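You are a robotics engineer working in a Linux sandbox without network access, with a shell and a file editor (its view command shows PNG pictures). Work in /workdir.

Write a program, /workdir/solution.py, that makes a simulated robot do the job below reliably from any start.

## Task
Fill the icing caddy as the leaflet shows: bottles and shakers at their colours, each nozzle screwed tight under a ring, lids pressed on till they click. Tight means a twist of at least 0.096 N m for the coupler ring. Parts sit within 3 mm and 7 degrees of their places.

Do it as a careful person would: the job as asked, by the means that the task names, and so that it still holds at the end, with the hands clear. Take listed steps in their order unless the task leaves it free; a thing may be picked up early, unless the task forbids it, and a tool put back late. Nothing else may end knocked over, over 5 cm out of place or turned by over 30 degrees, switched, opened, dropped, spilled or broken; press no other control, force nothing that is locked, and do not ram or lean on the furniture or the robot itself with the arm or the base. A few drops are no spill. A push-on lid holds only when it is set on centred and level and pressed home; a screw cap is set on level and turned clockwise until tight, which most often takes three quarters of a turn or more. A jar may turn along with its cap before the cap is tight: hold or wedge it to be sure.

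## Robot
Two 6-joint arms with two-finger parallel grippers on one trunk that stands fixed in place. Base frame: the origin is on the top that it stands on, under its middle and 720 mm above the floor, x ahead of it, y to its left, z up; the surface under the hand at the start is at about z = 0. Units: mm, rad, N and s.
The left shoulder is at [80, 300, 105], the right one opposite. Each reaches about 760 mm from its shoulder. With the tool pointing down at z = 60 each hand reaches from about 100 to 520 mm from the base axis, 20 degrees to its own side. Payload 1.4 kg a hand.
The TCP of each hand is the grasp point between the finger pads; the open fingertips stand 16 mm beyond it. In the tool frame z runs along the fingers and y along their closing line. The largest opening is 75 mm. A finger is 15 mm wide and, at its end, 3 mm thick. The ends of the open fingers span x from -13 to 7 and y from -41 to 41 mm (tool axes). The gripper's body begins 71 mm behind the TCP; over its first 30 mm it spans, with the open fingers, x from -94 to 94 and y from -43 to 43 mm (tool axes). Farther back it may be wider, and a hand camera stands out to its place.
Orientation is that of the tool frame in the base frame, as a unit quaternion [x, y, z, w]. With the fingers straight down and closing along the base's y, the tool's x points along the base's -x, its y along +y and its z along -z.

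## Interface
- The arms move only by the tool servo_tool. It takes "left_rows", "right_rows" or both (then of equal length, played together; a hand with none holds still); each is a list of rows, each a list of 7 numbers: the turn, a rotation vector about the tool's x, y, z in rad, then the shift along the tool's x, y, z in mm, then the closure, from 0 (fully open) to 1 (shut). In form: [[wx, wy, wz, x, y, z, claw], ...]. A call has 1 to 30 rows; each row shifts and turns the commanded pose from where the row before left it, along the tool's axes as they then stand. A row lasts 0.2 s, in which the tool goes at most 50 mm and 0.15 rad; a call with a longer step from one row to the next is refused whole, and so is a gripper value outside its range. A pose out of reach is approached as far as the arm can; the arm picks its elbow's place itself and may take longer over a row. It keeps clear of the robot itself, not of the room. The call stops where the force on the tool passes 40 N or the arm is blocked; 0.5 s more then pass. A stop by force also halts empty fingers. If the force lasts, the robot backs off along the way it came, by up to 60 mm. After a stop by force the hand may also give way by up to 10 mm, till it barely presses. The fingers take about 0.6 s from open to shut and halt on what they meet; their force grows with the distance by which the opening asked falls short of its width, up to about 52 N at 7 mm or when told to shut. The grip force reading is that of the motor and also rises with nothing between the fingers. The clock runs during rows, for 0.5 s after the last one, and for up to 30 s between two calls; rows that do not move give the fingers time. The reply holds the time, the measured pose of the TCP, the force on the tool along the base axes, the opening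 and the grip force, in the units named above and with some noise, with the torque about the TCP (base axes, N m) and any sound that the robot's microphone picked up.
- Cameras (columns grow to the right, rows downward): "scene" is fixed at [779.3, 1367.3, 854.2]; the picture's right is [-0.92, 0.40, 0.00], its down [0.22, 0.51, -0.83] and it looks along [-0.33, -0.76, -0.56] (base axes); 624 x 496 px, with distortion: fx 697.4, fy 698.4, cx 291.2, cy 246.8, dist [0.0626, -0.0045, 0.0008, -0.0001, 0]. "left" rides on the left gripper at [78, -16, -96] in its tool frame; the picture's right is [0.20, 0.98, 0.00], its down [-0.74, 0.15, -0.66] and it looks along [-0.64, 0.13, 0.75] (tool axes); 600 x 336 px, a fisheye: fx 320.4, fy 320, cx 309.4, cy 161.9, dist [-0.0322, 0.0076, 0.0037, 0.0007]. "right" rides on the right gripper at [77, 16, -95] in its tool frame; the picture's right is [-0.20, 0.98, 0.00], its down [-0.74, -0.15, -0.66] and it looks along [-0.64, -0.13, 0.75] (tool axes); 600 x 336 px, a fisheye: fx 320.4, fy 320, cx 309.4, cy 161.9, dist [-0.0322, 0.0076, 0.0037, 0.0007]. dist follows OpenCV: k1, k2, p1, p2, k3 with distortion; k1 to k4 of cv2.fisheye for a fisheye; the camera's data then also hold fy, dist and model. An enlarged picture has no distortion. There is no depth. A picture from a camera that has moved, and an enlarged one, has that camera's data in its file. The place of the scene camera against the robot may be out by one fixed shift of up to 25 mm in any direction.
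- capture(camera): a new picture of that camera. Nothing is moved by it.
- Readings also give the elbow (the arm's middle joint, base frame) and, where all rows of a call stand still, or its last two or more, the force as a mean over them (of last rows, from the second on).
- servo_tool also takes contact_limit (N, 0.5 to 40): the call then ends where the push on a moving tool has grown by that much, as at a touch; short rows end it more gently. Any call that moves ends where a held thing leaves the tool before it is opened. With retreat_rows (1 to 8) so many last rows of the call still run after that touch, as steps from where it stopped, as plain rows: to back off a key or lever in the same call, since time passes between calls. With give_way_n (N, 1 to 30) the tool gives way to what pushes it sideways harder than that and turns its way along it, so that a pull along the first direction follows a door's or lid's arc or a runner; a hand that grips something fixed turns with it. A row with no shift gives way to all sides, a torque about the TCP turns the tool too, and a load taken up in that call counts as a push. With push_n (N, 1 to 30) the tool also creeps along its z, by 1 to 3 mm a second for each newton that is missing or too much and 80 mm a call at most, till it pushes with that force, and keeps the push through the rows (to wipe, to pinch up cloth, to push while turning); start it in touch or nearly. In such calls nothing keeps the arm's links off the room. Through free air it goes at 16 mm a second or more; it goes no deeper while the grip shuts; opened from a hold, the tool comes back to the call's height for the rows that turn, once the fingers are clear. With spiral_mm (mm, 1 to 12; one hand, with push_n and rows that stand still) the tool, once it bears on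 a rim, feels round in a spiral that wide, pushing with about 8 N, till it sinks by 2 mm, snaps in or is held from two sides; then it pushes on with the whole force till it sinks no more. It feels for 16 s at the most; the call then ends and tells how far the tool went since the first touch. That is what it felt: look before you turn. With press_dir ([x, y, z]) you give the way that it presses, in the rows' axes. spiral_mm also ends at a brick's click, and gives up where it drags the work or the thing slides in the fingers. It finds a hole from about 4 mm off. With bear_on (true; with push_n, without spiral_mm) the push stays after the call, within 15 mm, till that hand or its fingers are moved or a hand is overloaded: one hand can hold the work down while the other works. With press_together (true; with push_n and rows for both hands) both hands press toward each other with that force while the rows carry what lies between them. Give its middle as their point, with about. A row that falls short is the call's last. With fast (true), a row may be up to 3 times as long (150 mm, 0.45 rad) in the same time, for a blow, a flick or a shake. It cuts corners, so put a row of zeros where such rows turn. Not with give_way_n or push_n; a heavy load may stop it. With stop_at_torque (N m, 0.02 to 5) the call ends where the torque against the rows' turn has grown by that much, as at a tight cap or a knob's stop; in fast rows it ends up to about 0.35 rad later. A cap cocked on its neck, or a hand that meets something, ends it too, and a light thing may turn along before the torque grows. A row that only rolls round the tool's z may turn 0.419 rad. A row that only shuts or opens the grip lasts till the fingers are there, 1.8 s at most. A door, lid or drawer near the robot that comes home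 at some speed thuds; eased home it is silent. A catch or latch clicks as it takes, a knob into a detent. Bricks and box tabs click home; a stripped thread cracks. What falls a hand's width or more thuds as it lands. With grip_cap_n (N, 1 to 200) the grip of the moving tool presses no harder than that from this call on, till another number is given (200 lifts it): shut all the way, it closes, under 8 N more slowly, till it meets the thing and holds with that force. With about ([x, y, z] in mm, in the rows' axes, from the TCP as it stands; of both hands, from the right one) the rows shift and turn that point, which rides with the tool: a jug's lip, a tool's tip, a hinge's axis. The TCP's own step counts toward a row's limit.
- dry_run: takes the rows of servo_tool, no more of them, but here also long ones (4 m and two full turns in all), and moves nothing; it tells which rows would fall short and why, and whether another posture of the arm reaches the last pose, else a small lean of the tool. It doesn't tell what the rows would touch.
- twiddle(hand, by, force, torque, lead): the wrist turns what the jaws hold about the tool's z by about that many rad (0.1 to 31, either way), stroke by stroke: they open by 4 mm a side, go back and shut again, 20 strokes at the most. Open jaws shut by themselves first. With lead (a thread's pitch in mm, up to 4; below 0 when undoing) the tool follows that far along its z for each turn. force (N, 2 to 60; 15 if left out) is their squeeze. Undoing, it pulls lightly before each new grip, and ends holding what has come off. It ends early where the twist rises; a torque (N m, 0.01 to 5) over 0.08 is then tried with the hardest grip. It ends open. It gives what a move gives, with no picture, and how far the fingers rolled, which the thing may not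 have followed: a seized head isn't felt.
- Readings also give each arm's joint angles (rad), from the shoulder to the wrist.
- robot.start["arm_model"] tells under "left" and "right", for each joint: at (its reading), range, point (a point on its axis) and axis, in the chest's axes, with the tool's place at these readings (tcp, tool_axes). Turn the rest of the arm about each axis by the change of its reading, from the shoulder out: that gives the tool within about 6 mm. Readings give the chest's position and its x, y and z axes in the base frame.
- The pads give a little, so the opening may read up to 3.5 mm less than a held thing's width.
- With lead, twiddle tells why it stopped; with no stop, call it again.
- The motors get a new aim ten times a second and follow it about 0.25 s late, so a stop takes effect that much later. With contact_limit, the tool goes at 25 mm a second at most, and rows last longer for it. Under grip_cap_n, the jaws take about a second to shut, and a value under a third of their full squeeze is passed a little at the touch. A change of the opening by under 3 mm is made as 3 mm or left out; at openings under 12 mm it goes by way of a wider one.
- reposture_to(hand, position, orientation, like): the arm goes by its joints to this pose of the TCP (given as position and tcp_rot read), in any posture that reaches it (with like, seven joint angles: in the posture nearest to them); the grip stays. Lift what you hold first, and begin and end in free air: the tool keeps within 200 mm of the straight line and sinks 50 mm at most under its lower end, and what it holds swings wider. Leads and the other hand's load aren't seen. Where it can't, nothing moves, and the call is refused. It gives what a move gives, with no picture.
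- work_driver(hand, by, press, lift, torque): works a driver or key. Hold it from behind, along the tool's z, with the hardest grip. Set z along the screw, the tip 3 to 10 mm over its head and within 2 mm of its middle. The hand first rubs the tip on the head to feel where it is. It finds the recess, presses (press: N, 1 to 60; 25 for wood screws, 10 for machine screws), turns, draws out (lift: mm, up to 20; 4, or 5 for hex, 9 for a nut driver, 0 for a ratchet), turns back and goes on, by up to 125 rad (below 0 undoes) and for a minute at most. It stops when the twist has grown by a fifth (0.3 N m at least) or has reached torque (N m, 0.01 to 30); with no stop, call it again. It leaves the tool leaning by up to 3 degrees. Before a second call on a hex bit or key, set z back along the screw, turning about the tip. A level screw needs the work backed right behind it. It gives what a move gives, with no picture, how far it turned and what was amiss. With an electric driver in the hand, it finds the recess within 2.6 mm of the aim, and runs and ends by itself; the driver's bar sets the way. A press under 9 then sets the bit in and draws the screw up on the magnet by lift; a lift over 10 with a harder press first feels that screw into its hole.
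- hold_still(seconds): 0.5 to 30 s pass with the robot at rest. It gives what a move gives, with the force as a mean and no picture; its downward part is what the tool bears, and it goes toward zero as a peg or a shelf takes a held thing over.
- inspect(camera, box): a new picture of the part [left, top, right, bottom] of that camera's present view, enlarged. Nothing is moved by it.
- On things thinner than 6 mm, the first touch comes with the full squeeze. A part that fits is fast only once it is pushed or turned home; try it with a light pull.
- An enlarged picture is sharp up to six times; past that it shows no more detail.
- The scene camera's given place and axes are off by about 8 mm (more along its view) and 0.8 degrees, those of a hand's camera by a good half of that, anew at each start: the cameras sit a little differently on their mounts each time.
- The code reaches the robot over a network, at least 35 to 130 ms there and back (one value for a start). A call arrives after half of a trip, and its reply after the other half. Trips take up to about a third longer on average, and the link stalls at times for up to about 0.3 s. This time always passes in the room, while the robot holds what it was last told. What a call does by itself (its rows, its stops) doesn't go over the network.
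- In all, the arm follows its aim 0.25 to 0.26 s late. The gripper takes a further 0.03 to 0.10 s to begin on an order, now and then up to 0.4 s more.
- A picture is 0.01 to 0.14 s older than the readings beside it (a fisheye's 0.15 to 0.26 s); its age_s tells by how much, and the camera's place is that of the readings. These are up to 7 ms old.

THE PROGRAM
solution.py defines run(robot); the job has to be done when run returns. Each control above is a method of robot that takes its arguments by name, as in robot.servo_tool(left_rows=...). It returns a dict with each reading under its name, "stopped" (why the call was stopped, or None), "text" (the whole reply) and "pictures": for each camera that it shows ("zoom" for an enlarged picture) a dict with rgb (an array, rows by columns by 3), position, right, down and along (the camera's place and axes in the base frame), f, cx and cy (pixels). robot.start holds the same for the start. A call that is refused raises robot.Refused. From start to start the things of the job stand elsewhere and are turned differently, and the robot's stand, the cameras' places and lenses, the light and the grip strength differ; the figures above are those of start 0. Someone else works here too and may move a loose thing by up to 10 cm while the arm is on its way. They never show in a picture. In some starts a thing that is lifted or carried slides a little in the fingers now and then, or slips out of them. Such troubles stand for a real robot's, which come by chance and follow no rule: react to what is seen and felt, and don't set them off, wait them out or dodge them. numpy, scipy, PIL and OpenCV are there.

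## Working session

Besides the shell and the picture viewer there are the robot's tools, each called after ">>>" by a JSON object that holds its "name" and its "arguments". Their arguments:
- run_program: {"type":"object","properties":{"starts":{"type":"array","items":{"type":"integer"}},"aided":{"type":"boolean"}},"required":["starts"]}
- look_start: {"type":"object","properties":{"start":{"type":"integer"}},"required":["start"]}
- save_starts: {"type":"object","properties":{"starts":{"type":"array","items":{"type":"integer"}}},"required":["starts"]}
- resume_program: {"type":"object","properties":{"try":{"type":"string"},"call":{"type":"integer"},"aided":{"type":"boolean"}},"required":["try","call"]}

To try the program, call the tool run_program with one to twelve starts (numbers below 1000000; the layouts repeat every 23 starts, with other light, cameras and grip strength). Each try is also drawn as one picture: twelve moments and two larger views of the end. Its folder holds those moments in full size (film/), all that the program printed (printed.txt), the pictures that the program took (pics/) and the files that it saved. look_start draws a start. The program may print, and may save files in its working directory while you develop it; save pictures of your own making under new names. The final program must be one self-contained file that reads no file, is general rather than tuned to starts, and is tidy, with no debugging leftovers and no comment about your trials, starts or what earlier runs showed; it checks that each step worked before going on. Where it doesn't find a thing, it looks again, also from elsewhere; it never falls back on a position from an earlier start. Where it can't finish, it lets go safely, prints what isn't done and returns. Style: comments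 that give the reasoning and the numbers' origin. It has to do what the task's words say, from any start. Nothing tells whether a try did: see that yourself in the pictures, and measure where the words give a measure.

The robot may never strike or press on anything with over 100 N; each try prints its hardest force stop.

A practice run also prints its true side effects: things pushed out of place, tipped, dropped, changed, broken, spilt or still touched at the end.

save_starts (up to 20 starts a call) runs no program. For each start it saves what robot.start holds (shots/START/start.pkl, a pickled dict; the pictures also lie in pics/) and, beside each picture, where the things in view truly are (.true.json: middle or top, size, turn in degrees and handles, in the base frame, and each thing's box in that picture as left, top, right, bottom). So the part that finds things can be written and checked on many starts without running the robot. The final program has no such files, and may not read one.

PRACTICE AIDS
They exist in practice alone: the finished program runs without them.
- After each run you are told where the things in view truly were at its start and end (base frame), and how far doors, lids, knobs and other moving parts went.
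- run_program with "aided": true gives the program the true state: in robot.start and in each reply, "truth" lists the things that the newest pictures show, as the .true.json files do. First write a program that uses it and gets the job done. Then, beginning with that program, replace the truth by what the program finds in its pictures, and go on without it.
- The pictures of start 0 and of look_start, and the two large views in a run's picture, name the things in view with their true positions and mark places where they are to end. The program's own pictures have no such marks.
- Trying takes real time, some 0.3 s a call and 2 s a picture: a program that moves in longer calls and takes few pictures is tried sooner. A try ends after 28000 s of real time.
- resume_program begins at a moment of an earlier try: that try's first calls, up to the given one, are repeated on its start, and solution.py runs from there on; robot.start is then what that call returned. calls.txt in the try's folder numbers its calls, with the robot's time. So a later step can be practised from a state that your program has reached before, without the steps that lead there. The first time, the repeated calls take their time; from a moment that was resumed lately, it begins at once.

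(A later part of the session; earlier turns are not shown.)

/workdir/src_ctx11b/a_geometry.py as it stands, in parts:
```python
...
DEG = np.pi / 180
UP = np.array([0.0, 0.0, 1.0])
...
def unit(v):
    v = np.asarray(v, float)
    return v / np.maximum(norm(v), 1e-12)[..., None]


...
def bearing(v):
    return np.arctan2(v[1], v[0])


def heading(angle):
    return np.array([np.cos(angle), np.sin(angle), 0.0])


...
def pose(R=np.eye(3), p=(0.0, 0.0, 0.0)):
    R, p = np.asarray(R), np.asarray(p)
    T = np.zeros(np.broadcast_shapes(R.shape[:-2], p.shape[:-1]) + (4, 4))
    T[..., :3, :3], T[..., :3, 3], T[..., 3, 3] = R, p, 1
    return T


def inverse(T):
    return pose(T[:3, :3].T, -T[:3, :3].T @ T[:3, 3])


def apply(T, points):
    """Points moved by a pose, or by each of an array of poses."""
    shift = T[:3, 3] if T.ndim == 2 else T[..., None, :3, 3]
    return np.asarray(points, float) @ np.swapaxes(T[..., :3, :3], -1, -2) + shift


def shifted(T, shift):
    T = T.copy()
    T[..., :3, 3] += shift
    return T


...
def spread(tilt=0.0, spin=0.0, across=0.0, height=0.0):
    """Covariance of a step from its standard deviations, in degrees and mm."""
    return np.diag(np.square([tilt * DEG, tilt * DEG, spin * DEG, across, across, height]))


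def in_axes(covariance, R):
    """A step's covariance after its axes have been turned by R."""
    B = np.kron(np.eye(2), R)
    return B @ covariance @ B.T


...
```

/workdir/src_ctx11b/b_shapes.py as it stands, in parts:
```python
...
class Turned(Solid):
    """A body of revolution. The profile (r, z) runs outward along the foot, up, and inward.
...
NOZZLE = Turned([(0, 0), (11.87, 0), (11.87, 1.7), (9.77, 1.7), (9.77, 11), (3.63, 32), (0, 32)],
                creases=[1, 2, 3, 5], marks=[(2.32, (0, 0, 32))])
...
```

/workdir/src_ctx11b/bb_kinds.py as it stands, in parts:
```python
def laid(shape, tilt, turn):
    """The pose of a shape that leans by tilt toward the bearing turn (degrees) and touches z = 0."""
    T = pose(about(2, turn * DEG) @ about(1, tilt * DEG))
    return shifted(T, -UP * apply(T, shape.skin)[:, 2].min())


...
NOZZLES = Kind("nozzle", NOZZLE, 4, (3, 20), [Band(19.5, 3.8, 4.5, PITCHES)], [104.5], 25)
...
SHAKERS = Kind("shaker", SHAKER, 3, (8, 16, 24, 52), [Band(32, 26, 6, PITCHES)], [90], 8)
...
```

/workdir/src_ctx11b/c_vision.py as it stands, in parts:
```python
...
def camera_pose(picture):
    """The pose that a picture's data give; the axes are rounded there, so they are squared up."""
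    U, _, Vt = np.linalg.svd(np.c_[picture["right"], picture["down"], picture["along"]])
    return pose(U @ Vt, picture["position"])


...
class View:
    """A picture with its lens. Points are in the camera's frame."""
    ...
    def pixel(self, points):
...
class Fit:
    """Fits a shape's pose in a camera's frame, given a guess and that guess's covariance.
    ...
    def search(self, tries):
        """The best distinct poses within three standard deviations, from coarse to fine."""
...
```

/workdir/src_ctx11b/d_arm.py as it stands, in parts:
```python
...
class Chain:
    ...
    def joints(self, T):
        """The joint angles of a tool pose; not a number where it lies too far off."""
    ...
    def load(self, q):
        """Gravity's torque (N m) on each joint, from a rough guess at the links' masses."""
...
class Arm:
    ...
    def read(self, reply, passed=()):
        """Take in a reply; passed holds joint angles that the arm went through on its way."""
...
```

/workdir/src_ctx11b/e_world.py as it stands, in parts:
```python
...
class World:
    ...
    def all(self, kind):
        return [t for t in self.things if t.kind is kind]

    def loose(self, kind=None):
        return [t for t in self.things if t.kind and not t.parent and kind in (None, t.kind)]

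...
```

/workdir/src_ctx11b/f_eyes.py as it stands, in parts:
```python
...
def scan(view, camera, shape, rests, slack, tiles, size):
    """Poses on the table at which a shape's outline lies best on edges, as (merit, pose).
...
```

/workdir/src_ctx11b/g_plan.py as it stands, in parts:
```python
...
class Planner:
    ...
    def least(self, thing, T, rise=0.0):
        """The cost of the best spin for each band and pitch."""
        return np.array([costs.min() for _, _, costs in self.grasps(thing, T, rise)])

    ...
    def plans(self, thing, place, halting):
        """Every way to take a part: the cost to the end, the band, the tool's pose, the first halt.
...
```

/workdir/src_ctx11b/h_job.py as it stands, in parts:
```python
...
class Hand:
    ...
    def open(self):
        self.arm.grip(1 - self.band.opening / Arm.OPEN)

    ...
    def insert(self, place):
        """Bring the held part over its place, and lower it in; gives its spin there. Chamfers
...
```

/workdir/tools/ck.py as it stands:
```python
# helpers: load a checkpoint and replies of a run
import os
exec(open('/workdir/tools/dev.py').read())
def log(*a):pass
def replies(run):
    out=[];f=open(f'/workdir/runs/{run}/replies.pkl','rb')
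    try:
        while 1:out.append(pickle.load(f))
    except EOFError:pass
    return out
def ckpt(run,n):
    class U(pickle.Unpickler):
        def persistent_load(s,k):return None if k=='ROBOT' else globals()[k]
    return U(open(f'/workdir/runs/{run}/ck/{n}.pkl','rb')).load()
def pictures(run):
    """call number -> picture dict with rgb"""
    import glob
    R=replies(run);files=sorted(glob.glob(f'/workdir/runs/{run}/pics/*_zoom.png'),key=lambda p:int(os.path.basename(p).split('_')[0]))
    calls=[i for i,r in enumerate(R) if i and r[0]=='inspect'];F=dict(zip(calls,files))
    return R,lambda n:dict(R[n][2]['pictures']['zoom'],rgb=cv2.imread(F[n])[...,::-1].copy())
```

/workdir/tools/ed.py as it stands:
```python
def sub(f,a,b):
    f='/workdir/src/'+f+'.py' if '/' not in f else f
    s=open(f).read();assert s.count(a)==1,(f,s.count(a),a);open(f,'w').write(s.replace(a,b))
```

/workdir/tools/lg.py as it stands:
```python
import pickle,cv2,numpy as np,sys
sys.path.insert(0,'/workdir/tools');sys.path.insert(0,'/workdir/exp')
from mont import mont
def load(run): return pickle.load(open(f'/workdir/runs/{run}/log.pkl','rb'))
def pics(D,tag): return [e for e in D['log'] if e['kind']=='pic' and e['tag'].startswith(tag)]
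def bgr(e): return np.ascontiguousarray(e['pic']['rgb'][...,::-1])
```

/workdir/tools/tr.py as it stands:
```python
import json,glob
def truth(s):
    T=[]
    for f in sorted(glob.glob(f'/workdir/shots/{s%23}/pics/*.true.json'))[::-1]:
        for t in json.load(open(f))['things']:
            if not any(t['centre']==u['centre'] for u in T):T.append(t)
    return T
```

View /workdir/v/a.png

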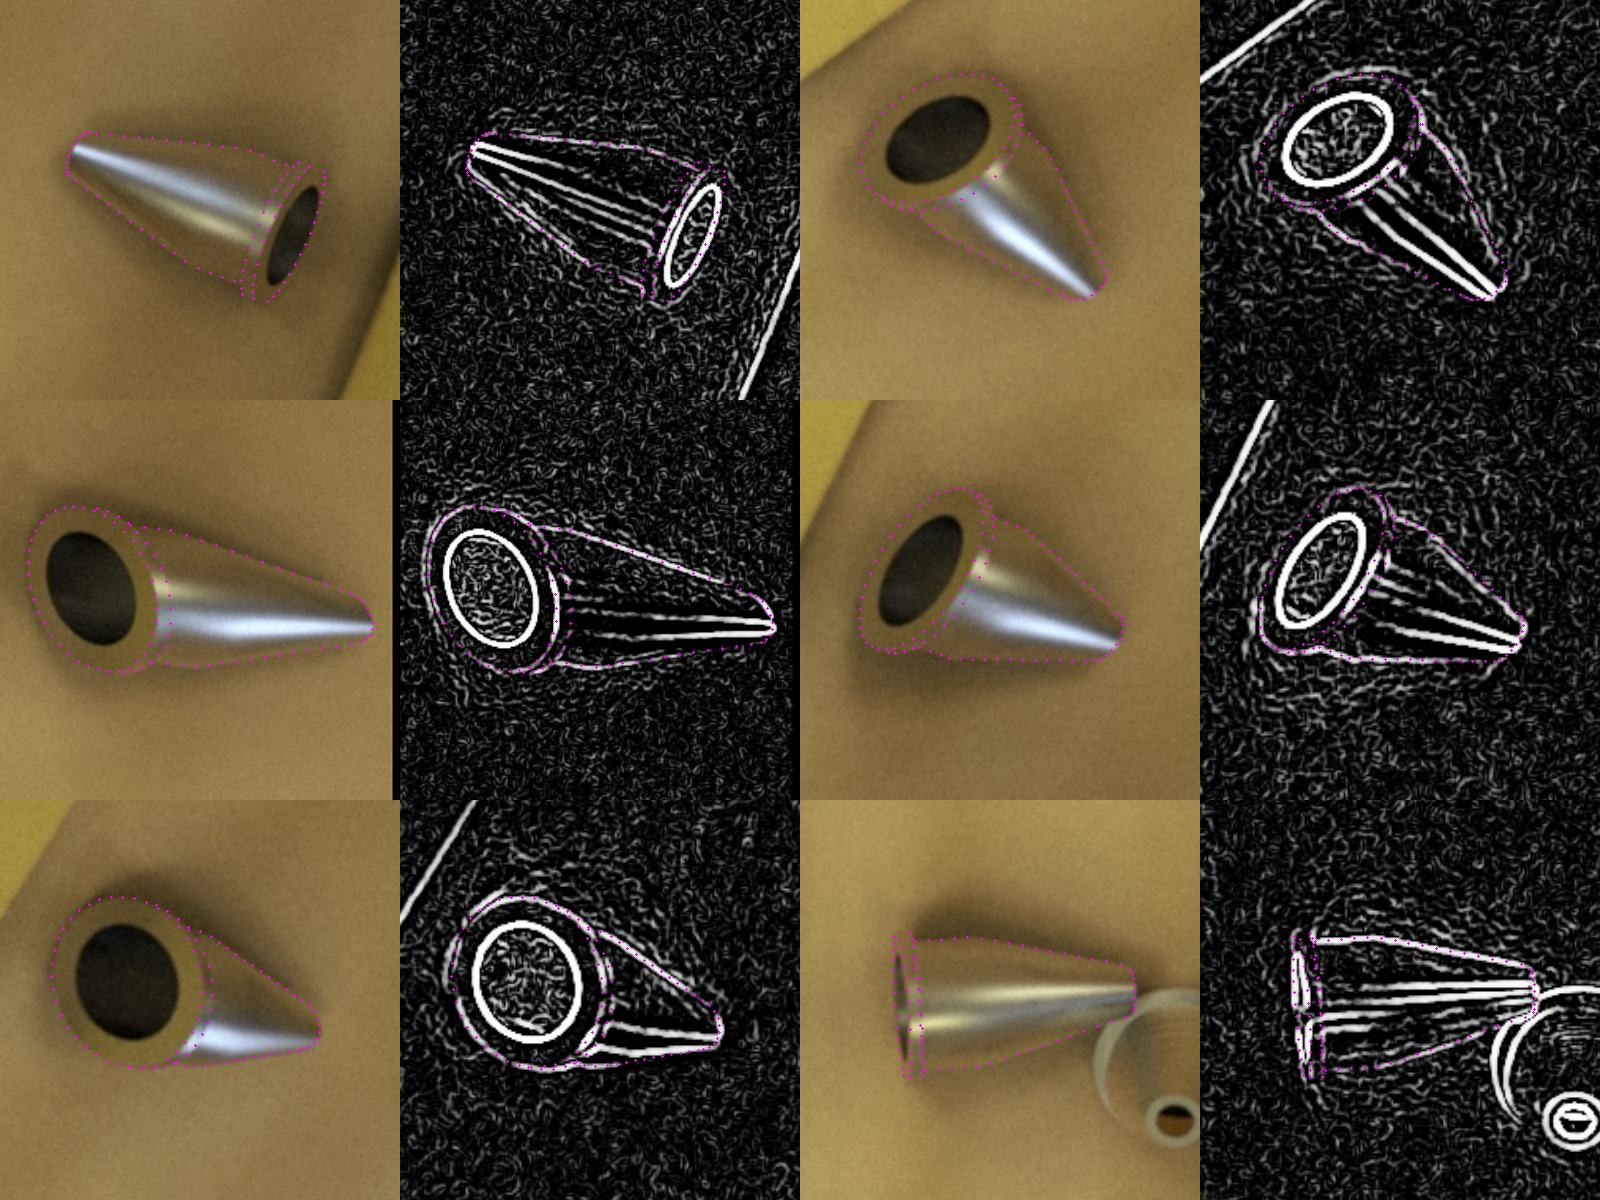

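```bash
cd /workdir && for r in runs/03[5-9]_* runs/04[02]_*; do [ -f $r/log.txt ] && grep -E "found nozzle" $r/log.txt | awk -v r=$r '{ if ($(NF-8)>60 || $(NF-9)>60) print r, $0}' | grep -E "\] (9|10|11)[0-9] " | cut -c1-90; done | head -50; cat tools/dev.py | head -20
```

```text
runs/037_start60 34 found nozzle [138.7 215.5   8.3] 104 0.59 [73. 58. 37.]
runs/037_start64 32 found nozzle [229.8 274.7   8.2] 104 0.45 [69. 58. 43.]
runs/038_start60 42 found nozzle [145.2 196.8   8.3] 104 0.53 [69. 60. 40.]
runs/038_start69 38 found nozzle [190.6 253.    8.1] 104 0.41 [63. 58. 52.]
runs/038_start71 34 found nozzle [ 112.4 -577.9    8.2] 104 0.51 [69. 59. 42.]
runs/038_start73 972 found nozzle [395.2 410.7  40.5] 110 0.40 [75. 60. 27.]
runs/038_start79 47 found nozzle [ 112.4 -542.7    8.2] 104 0.49 [64. 59. 50.]
runs/038_start91 603 found nozzle [201.3 252.7   8.1] 104 0.58 [70. 59. 40.]
runs/039_start110 129 found nozzle [228.9 284.4   8.3] 104 0.47 [71. 58. 41.]
runs/039_start113 34 found nozzle [179.6 300.9   8.2] 104 0.44 [68. 57. 46.]
runs/040_start115 37 found nozzle [190.2 251.9   8.1] 104 0.50 [20. 19. 32. 33. 49. 13. 20
runs/040_start117 35 found nozzle [ 111.3 -576.7    8.2] 104 0.51 [23. 28. 34. 35. 54. 15.
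runs/040_start125 42 found nozzle [ 113.7 -541.4    8.2] 104 0.43 [24. 24. 33. 33. 53. 16.
runs/040_start129 173 found nozzle [145.4 199.    8.3] 104 0.43 [20. 36. 30. 27. 50. 18. 1
runs/040_start133 34 found nozzle [227.6 284.4   8.2] 104 0.46 [18. 18. 32. 33. 46. 15. 20
runs/040_start137 129 found nozzle [199.6 250.    8.3] 103 0.48 [20. 20. 29. 30. 52. 14. 2
runs/042_start1007 134 found nozzle [229.5 284.4   8.1] 104 0.61 [18. 38. 29. 30. 45. 21. 
runs/042_start1010 601 found nozzle [179.6 297.8   8.3] 104 0.43 [16. 30. 31. 19. 43. 14. 
import sys,glob,time,pickle,types
sys.path.insert(0,'/workdir/tools')
from lg import *
from tr import truth
for f in sorted(glob.glob('/workdir/'+__import__('os').environ.get('SRC','src')+'/*.py')):exec(compile(open(f).read(),f,'exec'))
np.set_printoptions(precision=2,suppress=True,linewidth=200)
def paint(v):return np.ascontiguousarray(v.rgb[...,::-1]).clip(0,255).astype(np.uint8)
def dots(o,u,col=(255,0,255),r=8):
    for p in u:
        if abs(p).max()<5000: cv2.circle(o,(int(p[0]*8),int(p[1]*8)),r,col,-1,cv2.LINE_AA,3)
    return o
SH={'icing bottle':BOTTLE,'icing nozzle':NOZZLE,'coupler ring':RING,'sprinkle shaker':SHAKER,'shaker lid':LID}
```

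```bash
cd /workdir && export OPENBLAS_NUM_THREADS=1 && cat > exp/t92.py <<'EOF'
exec(open('/workdir/tools/ck.py').read())
import re
# data set: pictures of lying nozzles before they are picked
cases={'040_start115':(190.2,251.9),'040_start117':(111.3,-576.7),'040_start125':(113.7,-541.4),'040_start129':(145.4,199),'040_start133':(227.6,284.4),
'040_start137':(199.6,250),'042_start1007':(229.5,284.4),'042_start1010':(179.6,297.8),'042_start1003':(159,203)}
out=[]
for run,xy in cases.items():
    R,pic=pictures(run);cks=sorted(int(f[:-4]) for f in os.listdir(f'runs/{run}/ck'))
    L=open(f'runs/{run}/log.txt').read().split('\n')
    end=[int(l.split()[0]) for l in L if 'PLAN nozzle' in l and re.search(r'lean 10\d',l)]
    end=end[0] if end else 810
    W=ckpt(run,cks[0]).world;n=0
    for i,r in enumerate(R):
        if not(i and r[0]=='inspect' and i<end+8) or (run.endswith('1003') and i<448):continue
        p=r[2]['pictures']['zoom']
        W.arm.reading=W.arm.chain.joints(camera_pose(p)@inverse(W.given_mount));cam=W.pose(W.camera)
        c=apply(inverse(cam),np.array([*xy,8.]))
        if c[2]<50:continue
        u=c[:2]/c[2]*p['f']+[p['cx'],p['cy']];s=p['f']/c[2]
        if (u>20*s).all() and (u<600-20*s).all() and s>2.5:
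            out.append((run,i,pic(i),cam,np.array([*xy,8.]),i>=end));n+=1
    print(run,n,end)
pickle.dump(out,open('exp/lying.pkl','wb'))
EOF
timeout 500 python3 exp/t92.py
```

```text
040_start115 5 288
040_start117 7 188
040_start125 5 230
040_start129 15 375
040_start133 3 295
040_start137 7 350
042_start1007 7 380
042_start1010 33 603
042_start1003 20 810
```

```bash
cd /workdir && export OPENBLAS_NUM_THREADS=1 && python3 - <<'EOF'
import sys;sys.path.insert(0,'/workdir/tools')
from ed import sub
sub('b_shapes','''            rims.append((points, tangents, np.tile(UP, (len(points), 2, 1)),
                         np.ones(len(points), bool)))''','''            face = UP if centre[2] else -UP
            rims.append((points, tangents, np.tile(face, (len(points), 2, 1)),
                         np.ones(len(points), bool)))''')
sub('b_shapes','''    and so do the painted marks (circles as radius and centre).''','''    and so do the marks on the top or under the foot (circles as radius and centre).''')
EOF
cat > exp/t93.py <<'EOF'
exec(open('/workdir/tools/ck.py').read())
D=pickle.load(open('exp/lying.pkl','rb'))
prof=[(0, 0), (11.87, 0), (11.87, 1.7), (9.77, 1.7), (9.77, 11), (3.63, 32), (0, 32)]
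N2=Turned(prof,creases=[1, 2, 3, 5], marks=[(2.32, (0, 0, 32)),(8.05,(0,0,0))])
def rest(T):
    return shifted(T,-UP*apply(T,NOZZLE.skin)[:,2].min()),spread(1,10,2,.3)
rows=[]
for run,i,p,cam,mark,late in D:
    co=View(p,min(.45,1.8/(p['f']/apply(inverse(cam),mark)[2])));at=apply(inverse(cam),mark);size=int(1.7*NOZZLE.size*co.f[0]/at[2]);res=p['f']/at[2]
    row=[]
    for S in (NOZZLE,N2):
        best=scan(co,cam,S,NOZZLES.fallen[0],2+size//100,[co.pixel(at)],size)[:2]
        for px in (5,3,2.2):
            v=View(p,px/res)
            fits=[Fit(v,S,inverse(cam)@rest(T)[0],in_axes(rest(T)[1]+spread(.5,0,0,3),cam[:3,:3].T),None,2) for m,T in best]
            f=max(fits,key=lambda f:f.score);row.append(f.score)
    eye=inverse(f.pose)[:3,3];ang=np.arccos(unit(eye)[2])/DEG
    rows.append(row+[res,ang,late]);print(run[4:],i,'%.1f px/mm'%res,'view',int(ang),np.array(row),int(bearing((cam@f.pose)[:3,2])/DEG),'LATE'*late)
rows=np.array(rows);print(np.median(rows,0),(rows[:,:6]>.4).mean(0))
EOF
timeout 560 python3 exp/t93.py
```

```text
start115 26 3.3 px/mm view 127 [0.45 0.42 0.37 0.55 0.54 0.49] 122 
start115 27 3.6 px/mm view 127 [0.47 0.42 0.38 0.55 0.54 0.5 ] 122 
start115 37 3.7 px/mm view 108 [0.5  0.46 0.32 0.59 0.56 0.5 ] 123 
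start115 290 10.8 px/mm view 78 [0.59 0.45 0.28 0.59 0.45 0.28] 119 LATE
start115 293 11.5 px/mm view 73 [0.6  0.5  0.41 0.6  0.5  0.41] 122 LATE
start117 25 3.2 px/mm view 127 [0.42 0.41 0.38 0.5  0.49 0.48] 165 
start117 27 3.3 px/mm view 126 [0.44 0.41 0.39 0.51 0.51 0.5 ] 165 
start117 31 3.5 px/mm view 126 [0.41 0.41 0.4  0.49 0.5  0.49] 165 
start117 35 3.8 px/mm view 109 [0.5  0.46 0.4  0.58 0.56 0.51] 165 
start117 38 5.9 px/mm view 106 [0.43 0.35 0.28 0.52 0.47 0.45] 165 
start117 190 10.8 px/mm view 103 [0.63 0.49 0.44 0.69 0.61 0.53] 165 LATE
start117 193 11.6 px/mm view 101 [0.6  0.56 0.52 0.7  0.61 0.56] 165 LATE
start125 35 3.4 px/mm view 115 [0.4  0.37 0.36 0.52 0.51 0.48] -175 
start125 39 3.6 px/mm view 115 [0.42 0.41 0.36 0.54 0.53 0.48] -175 
start125 42 3.7 px/mm view 106 [0.44 0.39 0.28 0.54 0.51 0.46] -175 
start125 233 11.0 px/mm view 101 [0.58 0.46 0.41 0.64 0.54 0.47] -175 LATE
start125 236 11.9 px/mm view 99 [0.61 0.57 0.51 0.64 0.56 0.53] -175 LATE
start129 33 3.2 px/mm view 126 [0.3  0.31 0.29 0.45 0.45 0.45] 138 
start129 35 3.0 px/mm view 126 [0.31 0.31 0.29 0.45 0.45 0.47] 138 
start129 41 3.1 px/mm view 126 [0.31 0.31 0.29 0.44 0.44 0.44] 138 
start129 42 3.4 px/mm view 126 [0.33 0.32 0.3  0.45 0.45 0.45] 138 
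start129 45 3.8 px/mm view 103 [0.39 0.34 0.34 0.49 0.46 0.49] 139 
start129 48 4.0 px/mm view 109 [0.37 0.32 0.34 0.5  0.5  0.49] 139 
start129 86 3.0 px/mm view 109 [0.3  0.3  0.25 0.44 0.44 0.41] 138 
start129 104 3.8 px/mm view 128 [0.39 0.4  0.38 0.49 0.52 0.52] 138 
start129 129 3.6 px/mm view 103 [0.37 0.31 0.34 0.48 0.46 0.48] 138 
start129 131 3.7 px/mm view 104 [0.37 0.31 0.32 0.46 0.44 0.44] 138 
start129 134 3.8 px/mm view 104 [0.35 0.3  0.32 0.48 0.47 0.46] 138 
start129 167 4.0 px/mm view 124 [0.39 0.38 0.38 0.49 0.51 0.5 ] 138 
start129 173 3.7 px/mm view 106 [0.44 0.39 0.34 0.54 0.52 0.48] 139 
start129 377 10.9 px/mm view 83 [0.5  0.44 0.34 0.5  0.44 0.34] 138 LATE
start129 380 11.5 px/mm view 78 [0.45 0.39 0.38 0.45 0.39 0.38] 138 LATE
start133 34 3.7 px/mm view 109 [0.46 0.42 0.34 0.56 0.53 0.47] 117 
start133 297 11.4 px/mm view 38 [0.57 0.35 0.34 0.57 0.35 0.34] 119 LATE
start133 300 13.3 px/mm view 28 [0.19 0.24 0.24 0.17 0.21 0.24] 113 LATE
start137 34 4.0 px/mm view 110 [0.36 0.36 0.27 0.5  0.47 0.44] 135 
start137 126 3.7 px/mm view 102 [0.42 0.39 0.38 0.59 0.52 0.47] 135 
start137 128 2.5 px/mm view 100 [0.42 0.42 0.42 0.51 0.51 0.48] 135 
start137 129 4.0 px/mm view 100 [0.48 0.44 0.43 0.62 0.54 0.49] 135 
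start137 336 9.1 px/mm view 88 [0.14 0.16 0.17 0.13 0.14 0.13] -77 
start137 352 10.9 px/mm view 78 [0.19 0.18 0.22 0.19 0.18 0.22] 126 LATE
start137 355 11.5 px/mm view 71 [0.55 0.49 0.42 0.55 0.49 0.42] 134 LATE
start1007 37 3.8 px/mm view 109 [0.39 0.4  0.3  0.51 0.51 0.45] 117 
start1007 71 3.1 px/mm view 100 [0.38 0.38 0.32 0.51 0.51 0.45] 116 
start1007 75 3.4 px/mm view 99 [0.4  0.38 0.34 0.53 0.51 0.44] 116 
start1007 134 3.4 px/mm view 71 [0.61 0.57 0.52 0.61 0.57 0.52] 117 
start1007 137 3.6 px/mm view 71 [0.6  0.58 0.5  0.6  0.58 0.5 ] 117 
start1007 355 3.2 px/mm view 101 [0.56 0.55 0.51 0.64 0.59 0.58] 117 
start1007 382 11.7 px/mm view 36 [0.38 0.33 0.32 0.38 0.33 0.32] 117 LATE
start1010 21 3.2 px/mm view 126 [0.36 0.35 0.37 0.5  0.49 0.49] 142 
start1010 33 3.9 px/mm view 109 [0.31 0.29 0.26 0.47 0.46 0.44] 142 
start1010 64 2.8 px/mm view 111 [0.33 0.33 0.33 0.46 0.46 0.44] 142 
start1010 88 3.2 px/mm view 132 [0.46 0.46 0.49 0.58 0.57 0.57] 142 
start1010 95 3.9 px/mm view 108 [0.31 0.32 0.32 0.46 0.47 0.45] 142 
start1010 118 3.1 px/mm view 118 [0.43 0.43 0.43 0.55 0.55 0.54] 142 
start1010 121 3.2 px/mm view 118 [0.44 0.45 0.44 0.57 0.58 0.56] 142 
start1010 122 3.3 px/mm view 118 [0.46 0.46 0.45 0.58 0.57 0.58] 142 
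start1010 183 3.7 px/mm view 103 [0.32 0.29 0.34 0.43 0.41 0.4 ] 142 
start1010 184 3.5 px/mm view 103 [0.34 0.32 0.32 0.45 0.45 0.44] 142 
start1010 185 3.2 px/mm view 103 [0.3  0.3  0.32 0.42 0.42 0.41] 142 
start1010 188 3.8 px/mm view 109 [0.35 0.35 0.35 0.48 0.47 0.44] 142 
start1010 442 3.3 px/mm view 127 [0.39 0.38 0.36 0.51 0.52 0.5 ] 142 
start1010 448 2.9 px/mm view 108 [0.34 0.34 0.31 0.48 0.48 0.46] 142 
start1010 449 3.7 px/mm view 108 [0.37 0.34 0.36 0.5  0.5  0.46] 142 
start1010 452 3.2 px/mm view 104 [0.39 0.37 0.37 0.51 0.49 0.46] 142 
start1010 453 3.7 px/mm view 104 [0.37 0.31 0.36 0.49 0.47 0.46] 142 
start1010 481 3.1 px/mm view 109 [0.4  0.4  0.35 0.51 0.51 0.46] 141 
start1010 509 3.1 px/mm view 109 [0.45 0.45 0.41 0.54 0.54 0.53] 142 
start1010 511 3.3 px/mm view 109 [0.47 0.47 0.43 0.57 0.56 0.55] 142 
start1010 512 3.7 px/mm view 109 [0.48 0.5  0.44 0.57 0.58 0.56] 142 
start1010 513 3.2 px/mm view 109 [0.45 0.45 0.43 0.55 0.55 0.54] 142 
start1010 515 2.9 px/mm view 108 [0.34 0.34 0.32 0.48 0.48 0.46] 142 
start1010 516 3.7 px/mm view 108 [0.37 0.37 0.33 0.48 0.5  0.46] 142 
start1010 544 3.2 px/mm view 105 [0.33 0.31 0.33 0.47 0.44 0.44] 142 
start1010 547 3.3 px/mm view 105 [0.38 0.36 0.32 0.52 0.51 0.48] 142 
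start1010 596 3.0 px/mm view 95 [0.46 0.46 0.46 0.52 0.52 0.52] 142 
start1010 597 3.6 px/mm view 95 [0.41 0.41 0.41 0.48 0.5  0.47] 142 
start1010 598 3.0 px/mm view 95 [0.38 0.38 0.43 0.46 0.46 0.47] 142 
start1010 600 2.9 px/mm view 94 [0.47 0.47 0.42 0.47 0.47 0.46] 142 
start1010 601 3.8 px/mm view 94 [0.42 0.45 0.41 0.48 0.49 0.47] 142 
start1010 606 10.6 px/mm view 72 [0.53 0.48 0.42 0.53 0.48 0.42] 142 LATE
start1010 609 11.3 px/mm view 66 [0.5  0.43 0.29 0.5  0.43 0.29] 140 LATE
start1003 469 3.0 px/mm view 105 [0.23 0.23 0.24 0.33 0.33 0.34] 136 
start1003 470 4.0 px/mm view 105 [0.25 0.29 0.26 0.39 0.4  0.4 ] 135 
start1003 515 3.1 px/mm view 125 [0.25 0.25 0.21 0.39 0.39 0.39] 134 
start1003 529 4.2 px/mm view 124 [0.35 0.36 0.33 0.46 0.49 0.5 ] 135 
start1003 552 3.2 px/mm view 120 [0.27 0.29 0.35 0.4  0.42 0.48] 134 
start1003 577 3.4 px/mm view 139 [0.34 0.36 0.41 0.5  0.5  0.51] 136 
start1003 583 2.8 px/mm view 105 [0.32 0.32 0.32 0.42 0.42 0.42] 136 
start1003 584 3.8 px/mm view 105 [0.36 0.37 0.37 0.46 0.47 0.45] 136 
start1003 610 3.2 px/mm view 97 [0.35 0.37 0.4  0.44 0.46 0.47] 136 
start1003 634 3.2 px/mm view 125 [0.23 0.24 0.26 0.39 0.4  0.41] 135 
start1003 688 3.0 px/mm view 132 [0.15 0.15 0.3  0.42 0.42 0.44] 136 
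start1003 696 4.2 px/mm view 117 [0.33 0.34 0.31 0.46 0.49 0.47] 135 
start1003 703 2.9 px/mm view 105 [0.28 0.28 0.29 0.4  0.4  0.41] 136 
start1003 704 3.7 px/mm view 105 [0.31 0.34 0.37 0.45 0.48 0.44] 136 
start1003 723 3.5 px/mm view 107 [0.35 0.36 0.36 0.5  0.51 0.5 ] 135 
start1003 725 3.5 px/mm view 107 [0.39 0.36 0.36 0.5  0.5  0.52] 135 
start1003 760 4.2 px/mm view 115 [0.36 0.34 0.32 0.47 0.49 0.49] 135 
start1003 766 2.9 px/mm view 106 [0.25 0.25 0.28 0.38 0.38 0.41] 136 
start1003 767 3.9 px/mm view 106 [0.29 0.3  0.32 0.44 0.45 0.46] 136 
start1003 789 2.9 px/mm view 97 [0.35 0.35 0.38 0.43 0.43 0.48] 135 
[  0.39   0.37   0.35   0.5    0.49   0.47   3.57 106.75   0.  ] [0.42 0.36 0.26 0.91 0.89 0.87]
```

```bash
cd /workdir && export OPENBLAS_NUM_THREADS=1 && python3 - <<'EOF'
import sys;sys.path.insert(0,'/workdir/tools')
from ed import sub
sub('b_shapes','''marks=[(2.32, (0, 0, 32))])''','''marks=[(2.32, (0, 0, 32)), (8.05, (0, 0, 0))])''')
sub('f_eyes','''A part that sits on another has so
        little room that a faint fit is enough."""''','''A faint fit is enough for a part that
        sits on another, as it has little room, and for a nozzle, which mirrors what is round it."""''')
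sub('f_eyes','''(self.FAINT if thing.parent else self.SEEN)''','''(self.FAINT if thing.parent or thing.kind is NOZZLES else self.SEEN)''')
EOF
cat exp/t85.py; head -c 600 runs/041_start1007/calls.txt; wc -l runs/041_start1007/calls.txt; grep -E "PLAN.*shaker|TROUBLE" runs/042_start1007/log.txt | cut -c1-200; grep -E "PLAN|TROUBLE" runs/042_start1010/log.txt | cut -c1-200
```

```text
exec(open('/workdir/tools/ck.py').read())
np.set_printoptions(precision=1,suppress=True,linewidth=200)
j=ckpt('038_start59',206);W=j.world;p=j.room.paper
print(''.join('+' if v>0 else '-' if v<0 else ' ' for v in p[::2]))
b=W.loose(BOTTLES)[0];T=W.pose(b);print(T[:3,3],bearing(T[:3,0])/DEG,apply(inverse(W.mat.local),T[:3,3]))
for band in BOTTLES.bands:
  for pi,pt in enumerate(band.pitches):
    tools=(T@band.tools)[pi];q=W.chain.joints(tools);lw=W.leeway(q)
    ok=lw>.0
    if not ok.any():continue
    bl,s=j.room.gaps(q[ok],j.pilot.balls(band.opening),[b])
    print(band.width,int(pt/DEG),np.flatnonzero(ok),lw[ok].round(2).tolist(),bl.round(),s.round())
last=j.planner.least(b,j.places[1].seat(W),25);print(last)
print('----')
print([(p.name,p.done,p.attempts) for p in j.places[:4]])
pl=sorted(j.planner.plans(b,j.places[1],True),key=lambda p:p[0]);print(len(pl),[round(p[0],1) for p in pl[:5]])
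print(j.planner.least(b,T))
for h,r in j.planner.halts(b):
    if lean(h)<.01:print(h[:3,3],j.planner.least(b,h)[[0,1,15,17,35,36,37,38]])
1 3.4 s servo_tool
2 3.4 s inspect
3 8.4 s servo_tool
4 9.9 s servo_tool
5 10.1 s inspect
6 12.9 s servo_tool
7 13.0 s inspect
8 16.3 s servo_tool
9 16.4 s inspect
10 16.6 s inspect
11 16.9 s inspect
12 17.3 s inspect
13 17.6 s inspect
14 18.0 s inspect
15 18.3 s inspect
16 19.0 s inspect
17 19.2 s inspect
18 19.7 s inspect
19 19.9 s inspect
20 20.3 s inspect
21 23.6 s servo_tool
22 23.7 s inspect
23 23.8 s inspect
24 29.8 s servo_tool
25 29.9 s inspect
26 30.1 s inspect
27 30.4 s inspect
28 30.8 s inspect
29 31.1 s inspect
30 31.4 s inspect
31 32.0 s inspect
32 32.4 s inspect
33 32.8 s inspec1067 runs/041_start1007/calls.txt
345 TROUBLE a nozzle is no longer where it was
1033 PLAN brown shaker 4.4 at [512.8 412.5   6. ] lean 0 w 32 q [0.24, 0.75, 1.11, 1.06, 0.02, 0.09] tilt 14 halt None
1057 PLAN red shaker 12.6 at [641.5 521.9   5.9] lean 0 w 32 q [0.37, 0.97, 0.85, 0.6, 0.0, 0.01] tilt 42 halt (array([423.4, 357.1,   6. ]), 0)
1073 PLAN red shaker 3.9 at [426.5 357.    6. ] lean 0 w 32 q [0.17, 0.6, 1.38, 1.18, -0.0, -0.16] tilt 1 halt None
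1094 PLAN purple shaker 24.6 at [596.3 625.6  16.1] lean 89 w 32 q [0.64, 0.98, 0.91, 0.74, -0.11, -1.71] tilt 31 halt (array([427.6, 331.6,  22. ]), 90)
1112 PLAN purple shaker 12.4 at [433.5 332.5  22. ] lean 89 w 32 q [0.55, 0.76, 1.49, 1.23, 0.64, -1.07] tilt 41 halt (array([419.5, 356.8,   8.1]), 7)
1129 PLAN purple shaker 3.8 at [422.6 358.    6. ] lean 0 w 32 q [0.19, 0.58, 1.41, 1.17, -0.0, -0.24] tilt 1 halt None
1148 PLAN lid of the red shaker 2.5 at [264.6 -10.9   6. ] lean 0 w 34.5 q [-1.07, 0.57, 1.51, 1.07, 0.01, 0.75] tilt 1 halt None
1177 PLAN lid of the purple shaker 2.4 at [314.4  20.5   6. ] lean 0 w 34.5 q [-0.92, 0.57, 1.51, 1.07, 0.01, 0.88] tilt 1 halt None
1200 PLAN lid of the brown shaker 3.8 at [357.7 -44.2   6.2] lean 0 w 34.5 q [-0.76, 0.79, 1.15, 1.22, 0.01, -1.52] tilt 1 halt None
206 PLAN pink bottle 1.7 at [516.9 425.2   6.1] lean 0 w 40 q [0.24, 1.0, 0.62, 1.44, 0.05, 0.49] tilt 7 halt None
235 PLAN blue bottle 9.6 at [659.6 407.1   6. ] lean 0 w 24.6 q [0.16, 0.9, 0.84, 0.69, -0.06, -0.06] tilt 43 halt (array([429.1, 433.9,   6. ]), 0)
245 TROUBLE a bottle slipped out of the fingers
253 PLAN green bottle 10.1 at [661.1 528.    5.9] lean 0 w 24.6 q [0.38, 0.95, 0.82, 0.54, 0.09, 0.09] tilt 50 halt (array([265.8,  21.9,   6. ]), 0)
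271 PLAN green bottle 0.8 at [268.5  19.5   6.1] lean 0 w 40 q [-0.86, 0.47, 1.51, 1.17, 0.01, -0.56] tilt 1 halt None
291 PLAN blue bottle 10.3 at [508.5 414.3  26. ] lean 89 w 40 q [0.13, 0.45, 1.69, 0.66, -0.3, -0.66] tilt 27 halt (array([424.6, 437.5,   8.8]), 7)
311 PLAN blue bottle 1.1 at [425.6 435.    6. ] lean 0 w 40 q [0.38, 0.67, 1.21, 1.27, -0.01, -0.27] tilt 1 halt None
338 PLAN orange bottle 10.6 at [694.1 460.7   6. ] lean 0 w 24.6 q [0.23, 1.05, 0.64, 0.63, -0.1, -0.08] tilt 49 halt (array([429. , 433.7,   6. ]), 0)
355 PLAN orange bottle 1.1 at [430.5 434.    6. ] lean 0 w 40 q [0.27, 0.65, 1.26, 1.26, -0.01, 0.71] tilt 1 halt None
375 PLAN nozzle of the pink bottle 3.2 at [330.6 334.5   6. ] lean 0 w 19.5 q [0.16, 0.14, 2.08, 0.82, -0.05, -0.38] tilt 7 halt None
396 PLAN nozzle of the blue bottle 3.0 at [383.6 376.7   6. ] lean 0 w 19.5 q [0.29, 0.46, 1.69, 1.01, -0.01, -0.49] tilt 1 halt None
414 PLAN nozzle of the green bottle 3.0 at [231.4 216.1   6.1] lean 0 w 19.5 q [-0.25, -0.14, 2.38, 0.92, 0.01, -1.03] tilt 1 halt None
603 PLAN nozzle of the orange bottle 21.0 at [192.  288.4  12.2] lean 104 w 19.5 q [-0.01, -0.15, 2.44, 1.05, 0.19, 0.72] tilt 15 halt (array([433.8, 420. ,  18.2]), 104)
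620 PLAN nozzle of the orange bottle 12.1 at [431.7 422.4  18.2] lean 104 w 19.5 q [0.45, 0.12, 2.26, 0.13, 0.36, 0.44] tilt 42 halt (array([363.9, 376.5,  11. ]), 25)
637 PLAN nozzle of the orange bottle 2.6 at [363.1 380.    6. ] lean 0 w 19.5 q [0.3, 0.4, 1.77, 0.99, -0.0, -0.28] tilt 1 halt None
657 PLAN ring of the pink bottle 2.3 at [207.2 122.7   5.9] lean 0 w 34.1 q [-0.86, -0.02, 2.25, 0.8, 0.01, -0.08] tilt 7 halt None
748 PLAN ring of the blue bottle 2.1 at [157.   73.2   5.9] lean 0 w 34.1 q [-1.14, 0.16, 2.07, 0.92, 0.02, -0.09] tilt 1 halt None
836 PLAN ring of the green bottle 2.1 at [194.1 366.4  -0.2] lean 0 w 34.1 q [0.63, -0.24, 2.49, 0.92, -0.02, -0.66] tilt 1 halt None
935 PLAN ring of the orange bottle 4.9 at [107.5 123.4   5.8] lean 0 w 34.1 q [-0.98, 0.05, 2.27, 1.02, 0.18, -0.71] tilt 15 halt None
1014 PLAN brown shaker 4.1 at [481.4 504.8   6. ] lean 0 w 32 q [0.36, 0.88, 0.91, 1.37, -0.0, 1.44] tilt 1 halt None
1045 PLAN purple shaker 5.5 at [423.7 681.6  -0.1] lean 0 w 32 q [0.92, 1.01, 0.7, 1.39, 0.09, -2.01] tilt 7 halt None
1068 PLAN red shaker 11.6 at [582.9 566.7   5.9] lean 0 w 32 q [0.48, 0.93, 0.89, 0.73, 0.03, 0.05] tilt 35 halt (array([440.3, 443. ,   6. ]), 0)
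1084 PLAN red shaker 3.7 at [441.  444.5   6. ] lean 0 w 32 q [0.35, 0.77, 1.1, 1.29, -0.01, 0.09] tilt 1 halt None
1103 PLAN lid of the red shaker 2.2 at [251.3  81.    5.9] lean 0 w 34.5 q [-0.94, 0.28, 1.93, 0.94, 0.02, 0.67] tilt 1 halt None
1129 PLAN lid of the purple shaker 2.4 at [200.8  -9.8   5.8] lean 0 w 34.5 q [-1.23, 0.43, 1.71, 1.0, 0.03, 0.83] tilt 1 halt None
1152 PLAN lid of the brown shaker 4.1 at [349.7  21.2   5.6] lean 0 w 34.5 q [-0.7, 0.57, 1.5, 1.07, -0.1, -1.41] tilt 7 halt None
```

View /workdir/runs/041_start1007/film.png

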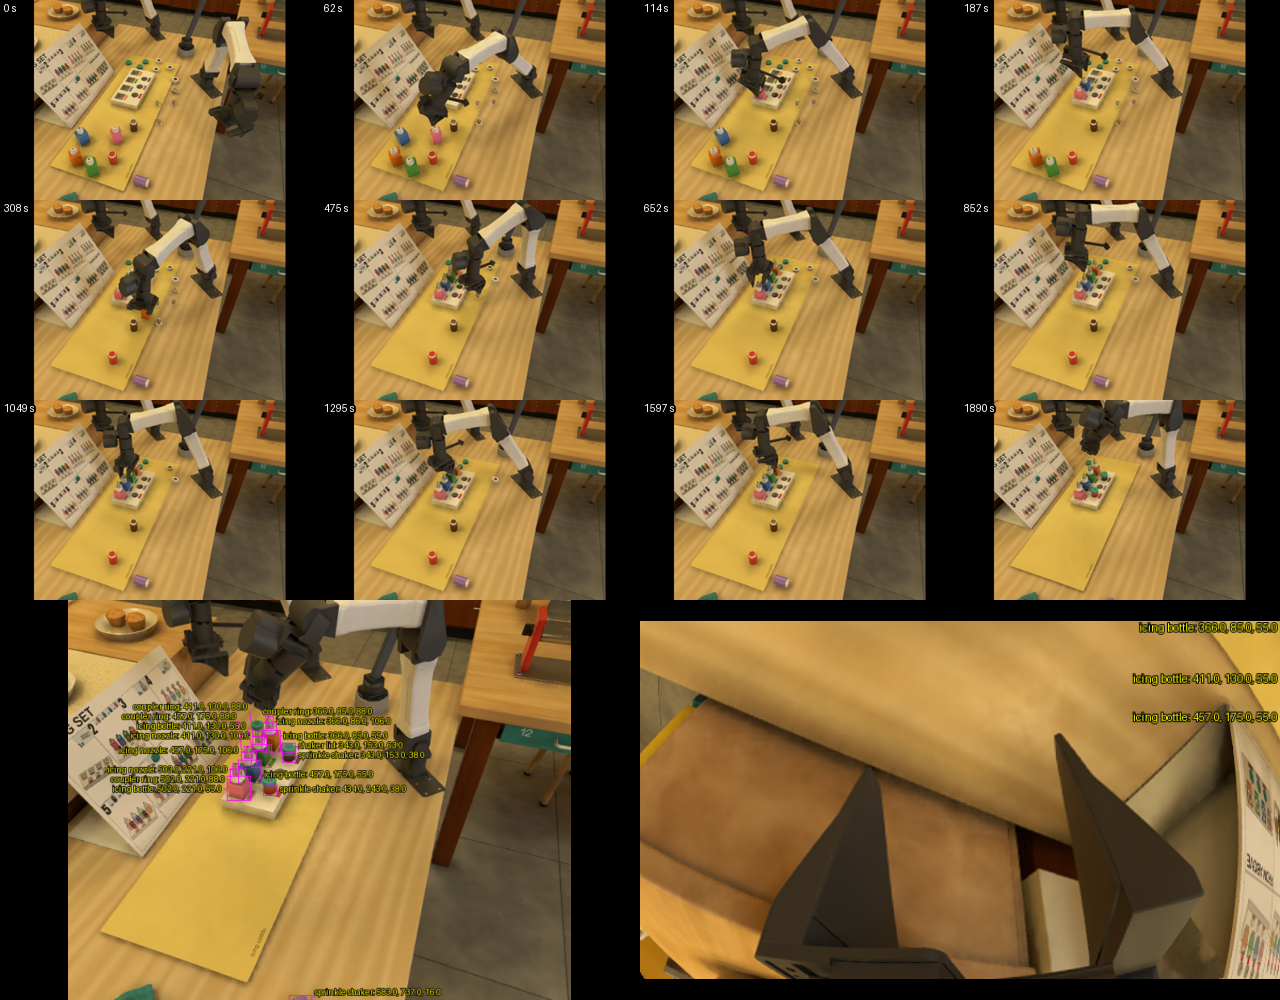

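```bash
cd /workdir && export OPENBLAS_NUM_THREADS=1 && grep -n CHECKPOINT runs/042_start1007/log.txt | tail -8 && cat > exp/t94.py <<'EOF'
exec(open('/workdir/tools/ck.py').read())
import sys
j=ckpt('042_start1007',1094);W=j.world
th=W.loose(SHAKERS)[0];print(th.local[:3,3],bearing(th.local[:3,2])/DEG,W.chain.base)
place=[p for p in j.places if p.kind is SHAKERS and not p.done][0]
def test(mid,turn):
    T=laid(th.shape,90,turn);th.local=shifted(T,np.r_[mid,0]-apply(T,UP*26)*[1,1,0])
    return np.min(j.planner.least(th,th.local)),min([p[0] for p in j.planner.plans(th,place,True)],default=np.inf)
print(test((583,737),142))
b=40*DEG
for r in (600,620,640,660,680,700,720,740):
    print(r,np.array([test(W.chain.base[:2]+r*heading(b)[:2],40+a)[0] for a in range(0,181,15)]).round())
EOF
timeout 560 python3 exp/t94.py
```

```text
1948:1057 CHECKPOINT 1057
1971:1073 CHECKPOINT 1073
2006:1094 CHECKPOINT 1094
2032:1112 CHECKPOINT 1112
2055:1129 CHECKPOINT 1129
2086:1148 CHECKPOINT 1148
2134:1177 CHECKPOINT 1177
2168:1200 CHECKPOINT 1200
[596.3  625.58  16.13] 135.89931763285506 [ 60. 300. 105.]
(np.float64(inf), inf)
600 [inf inf  3.  3.  3.  6.  6.  6.  3.  2.  1.  1.  1.]
620 [inf inf inf inf  3.  6.  6.  6.  4.  3.  2.  1.  1.]
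640 [inf inf inf inf inf  8. inf  7. inf  4.  2.  2.  2.]
660 [inf inf inf inf inf inf inf inf inf  6.  5.  2.  2.]
680 [inf inf inf inf inf inf inf inf inf inf  6.  6. inf]
700 [inf inf inf inf inf inf inf inf inf inf inf inf inf]
720 [inf inf inf inf inf inf inf inf inf inf inf inf inf]
740 [inf inf inf inf inf inf inf inf inf inf inf inf inf]
```

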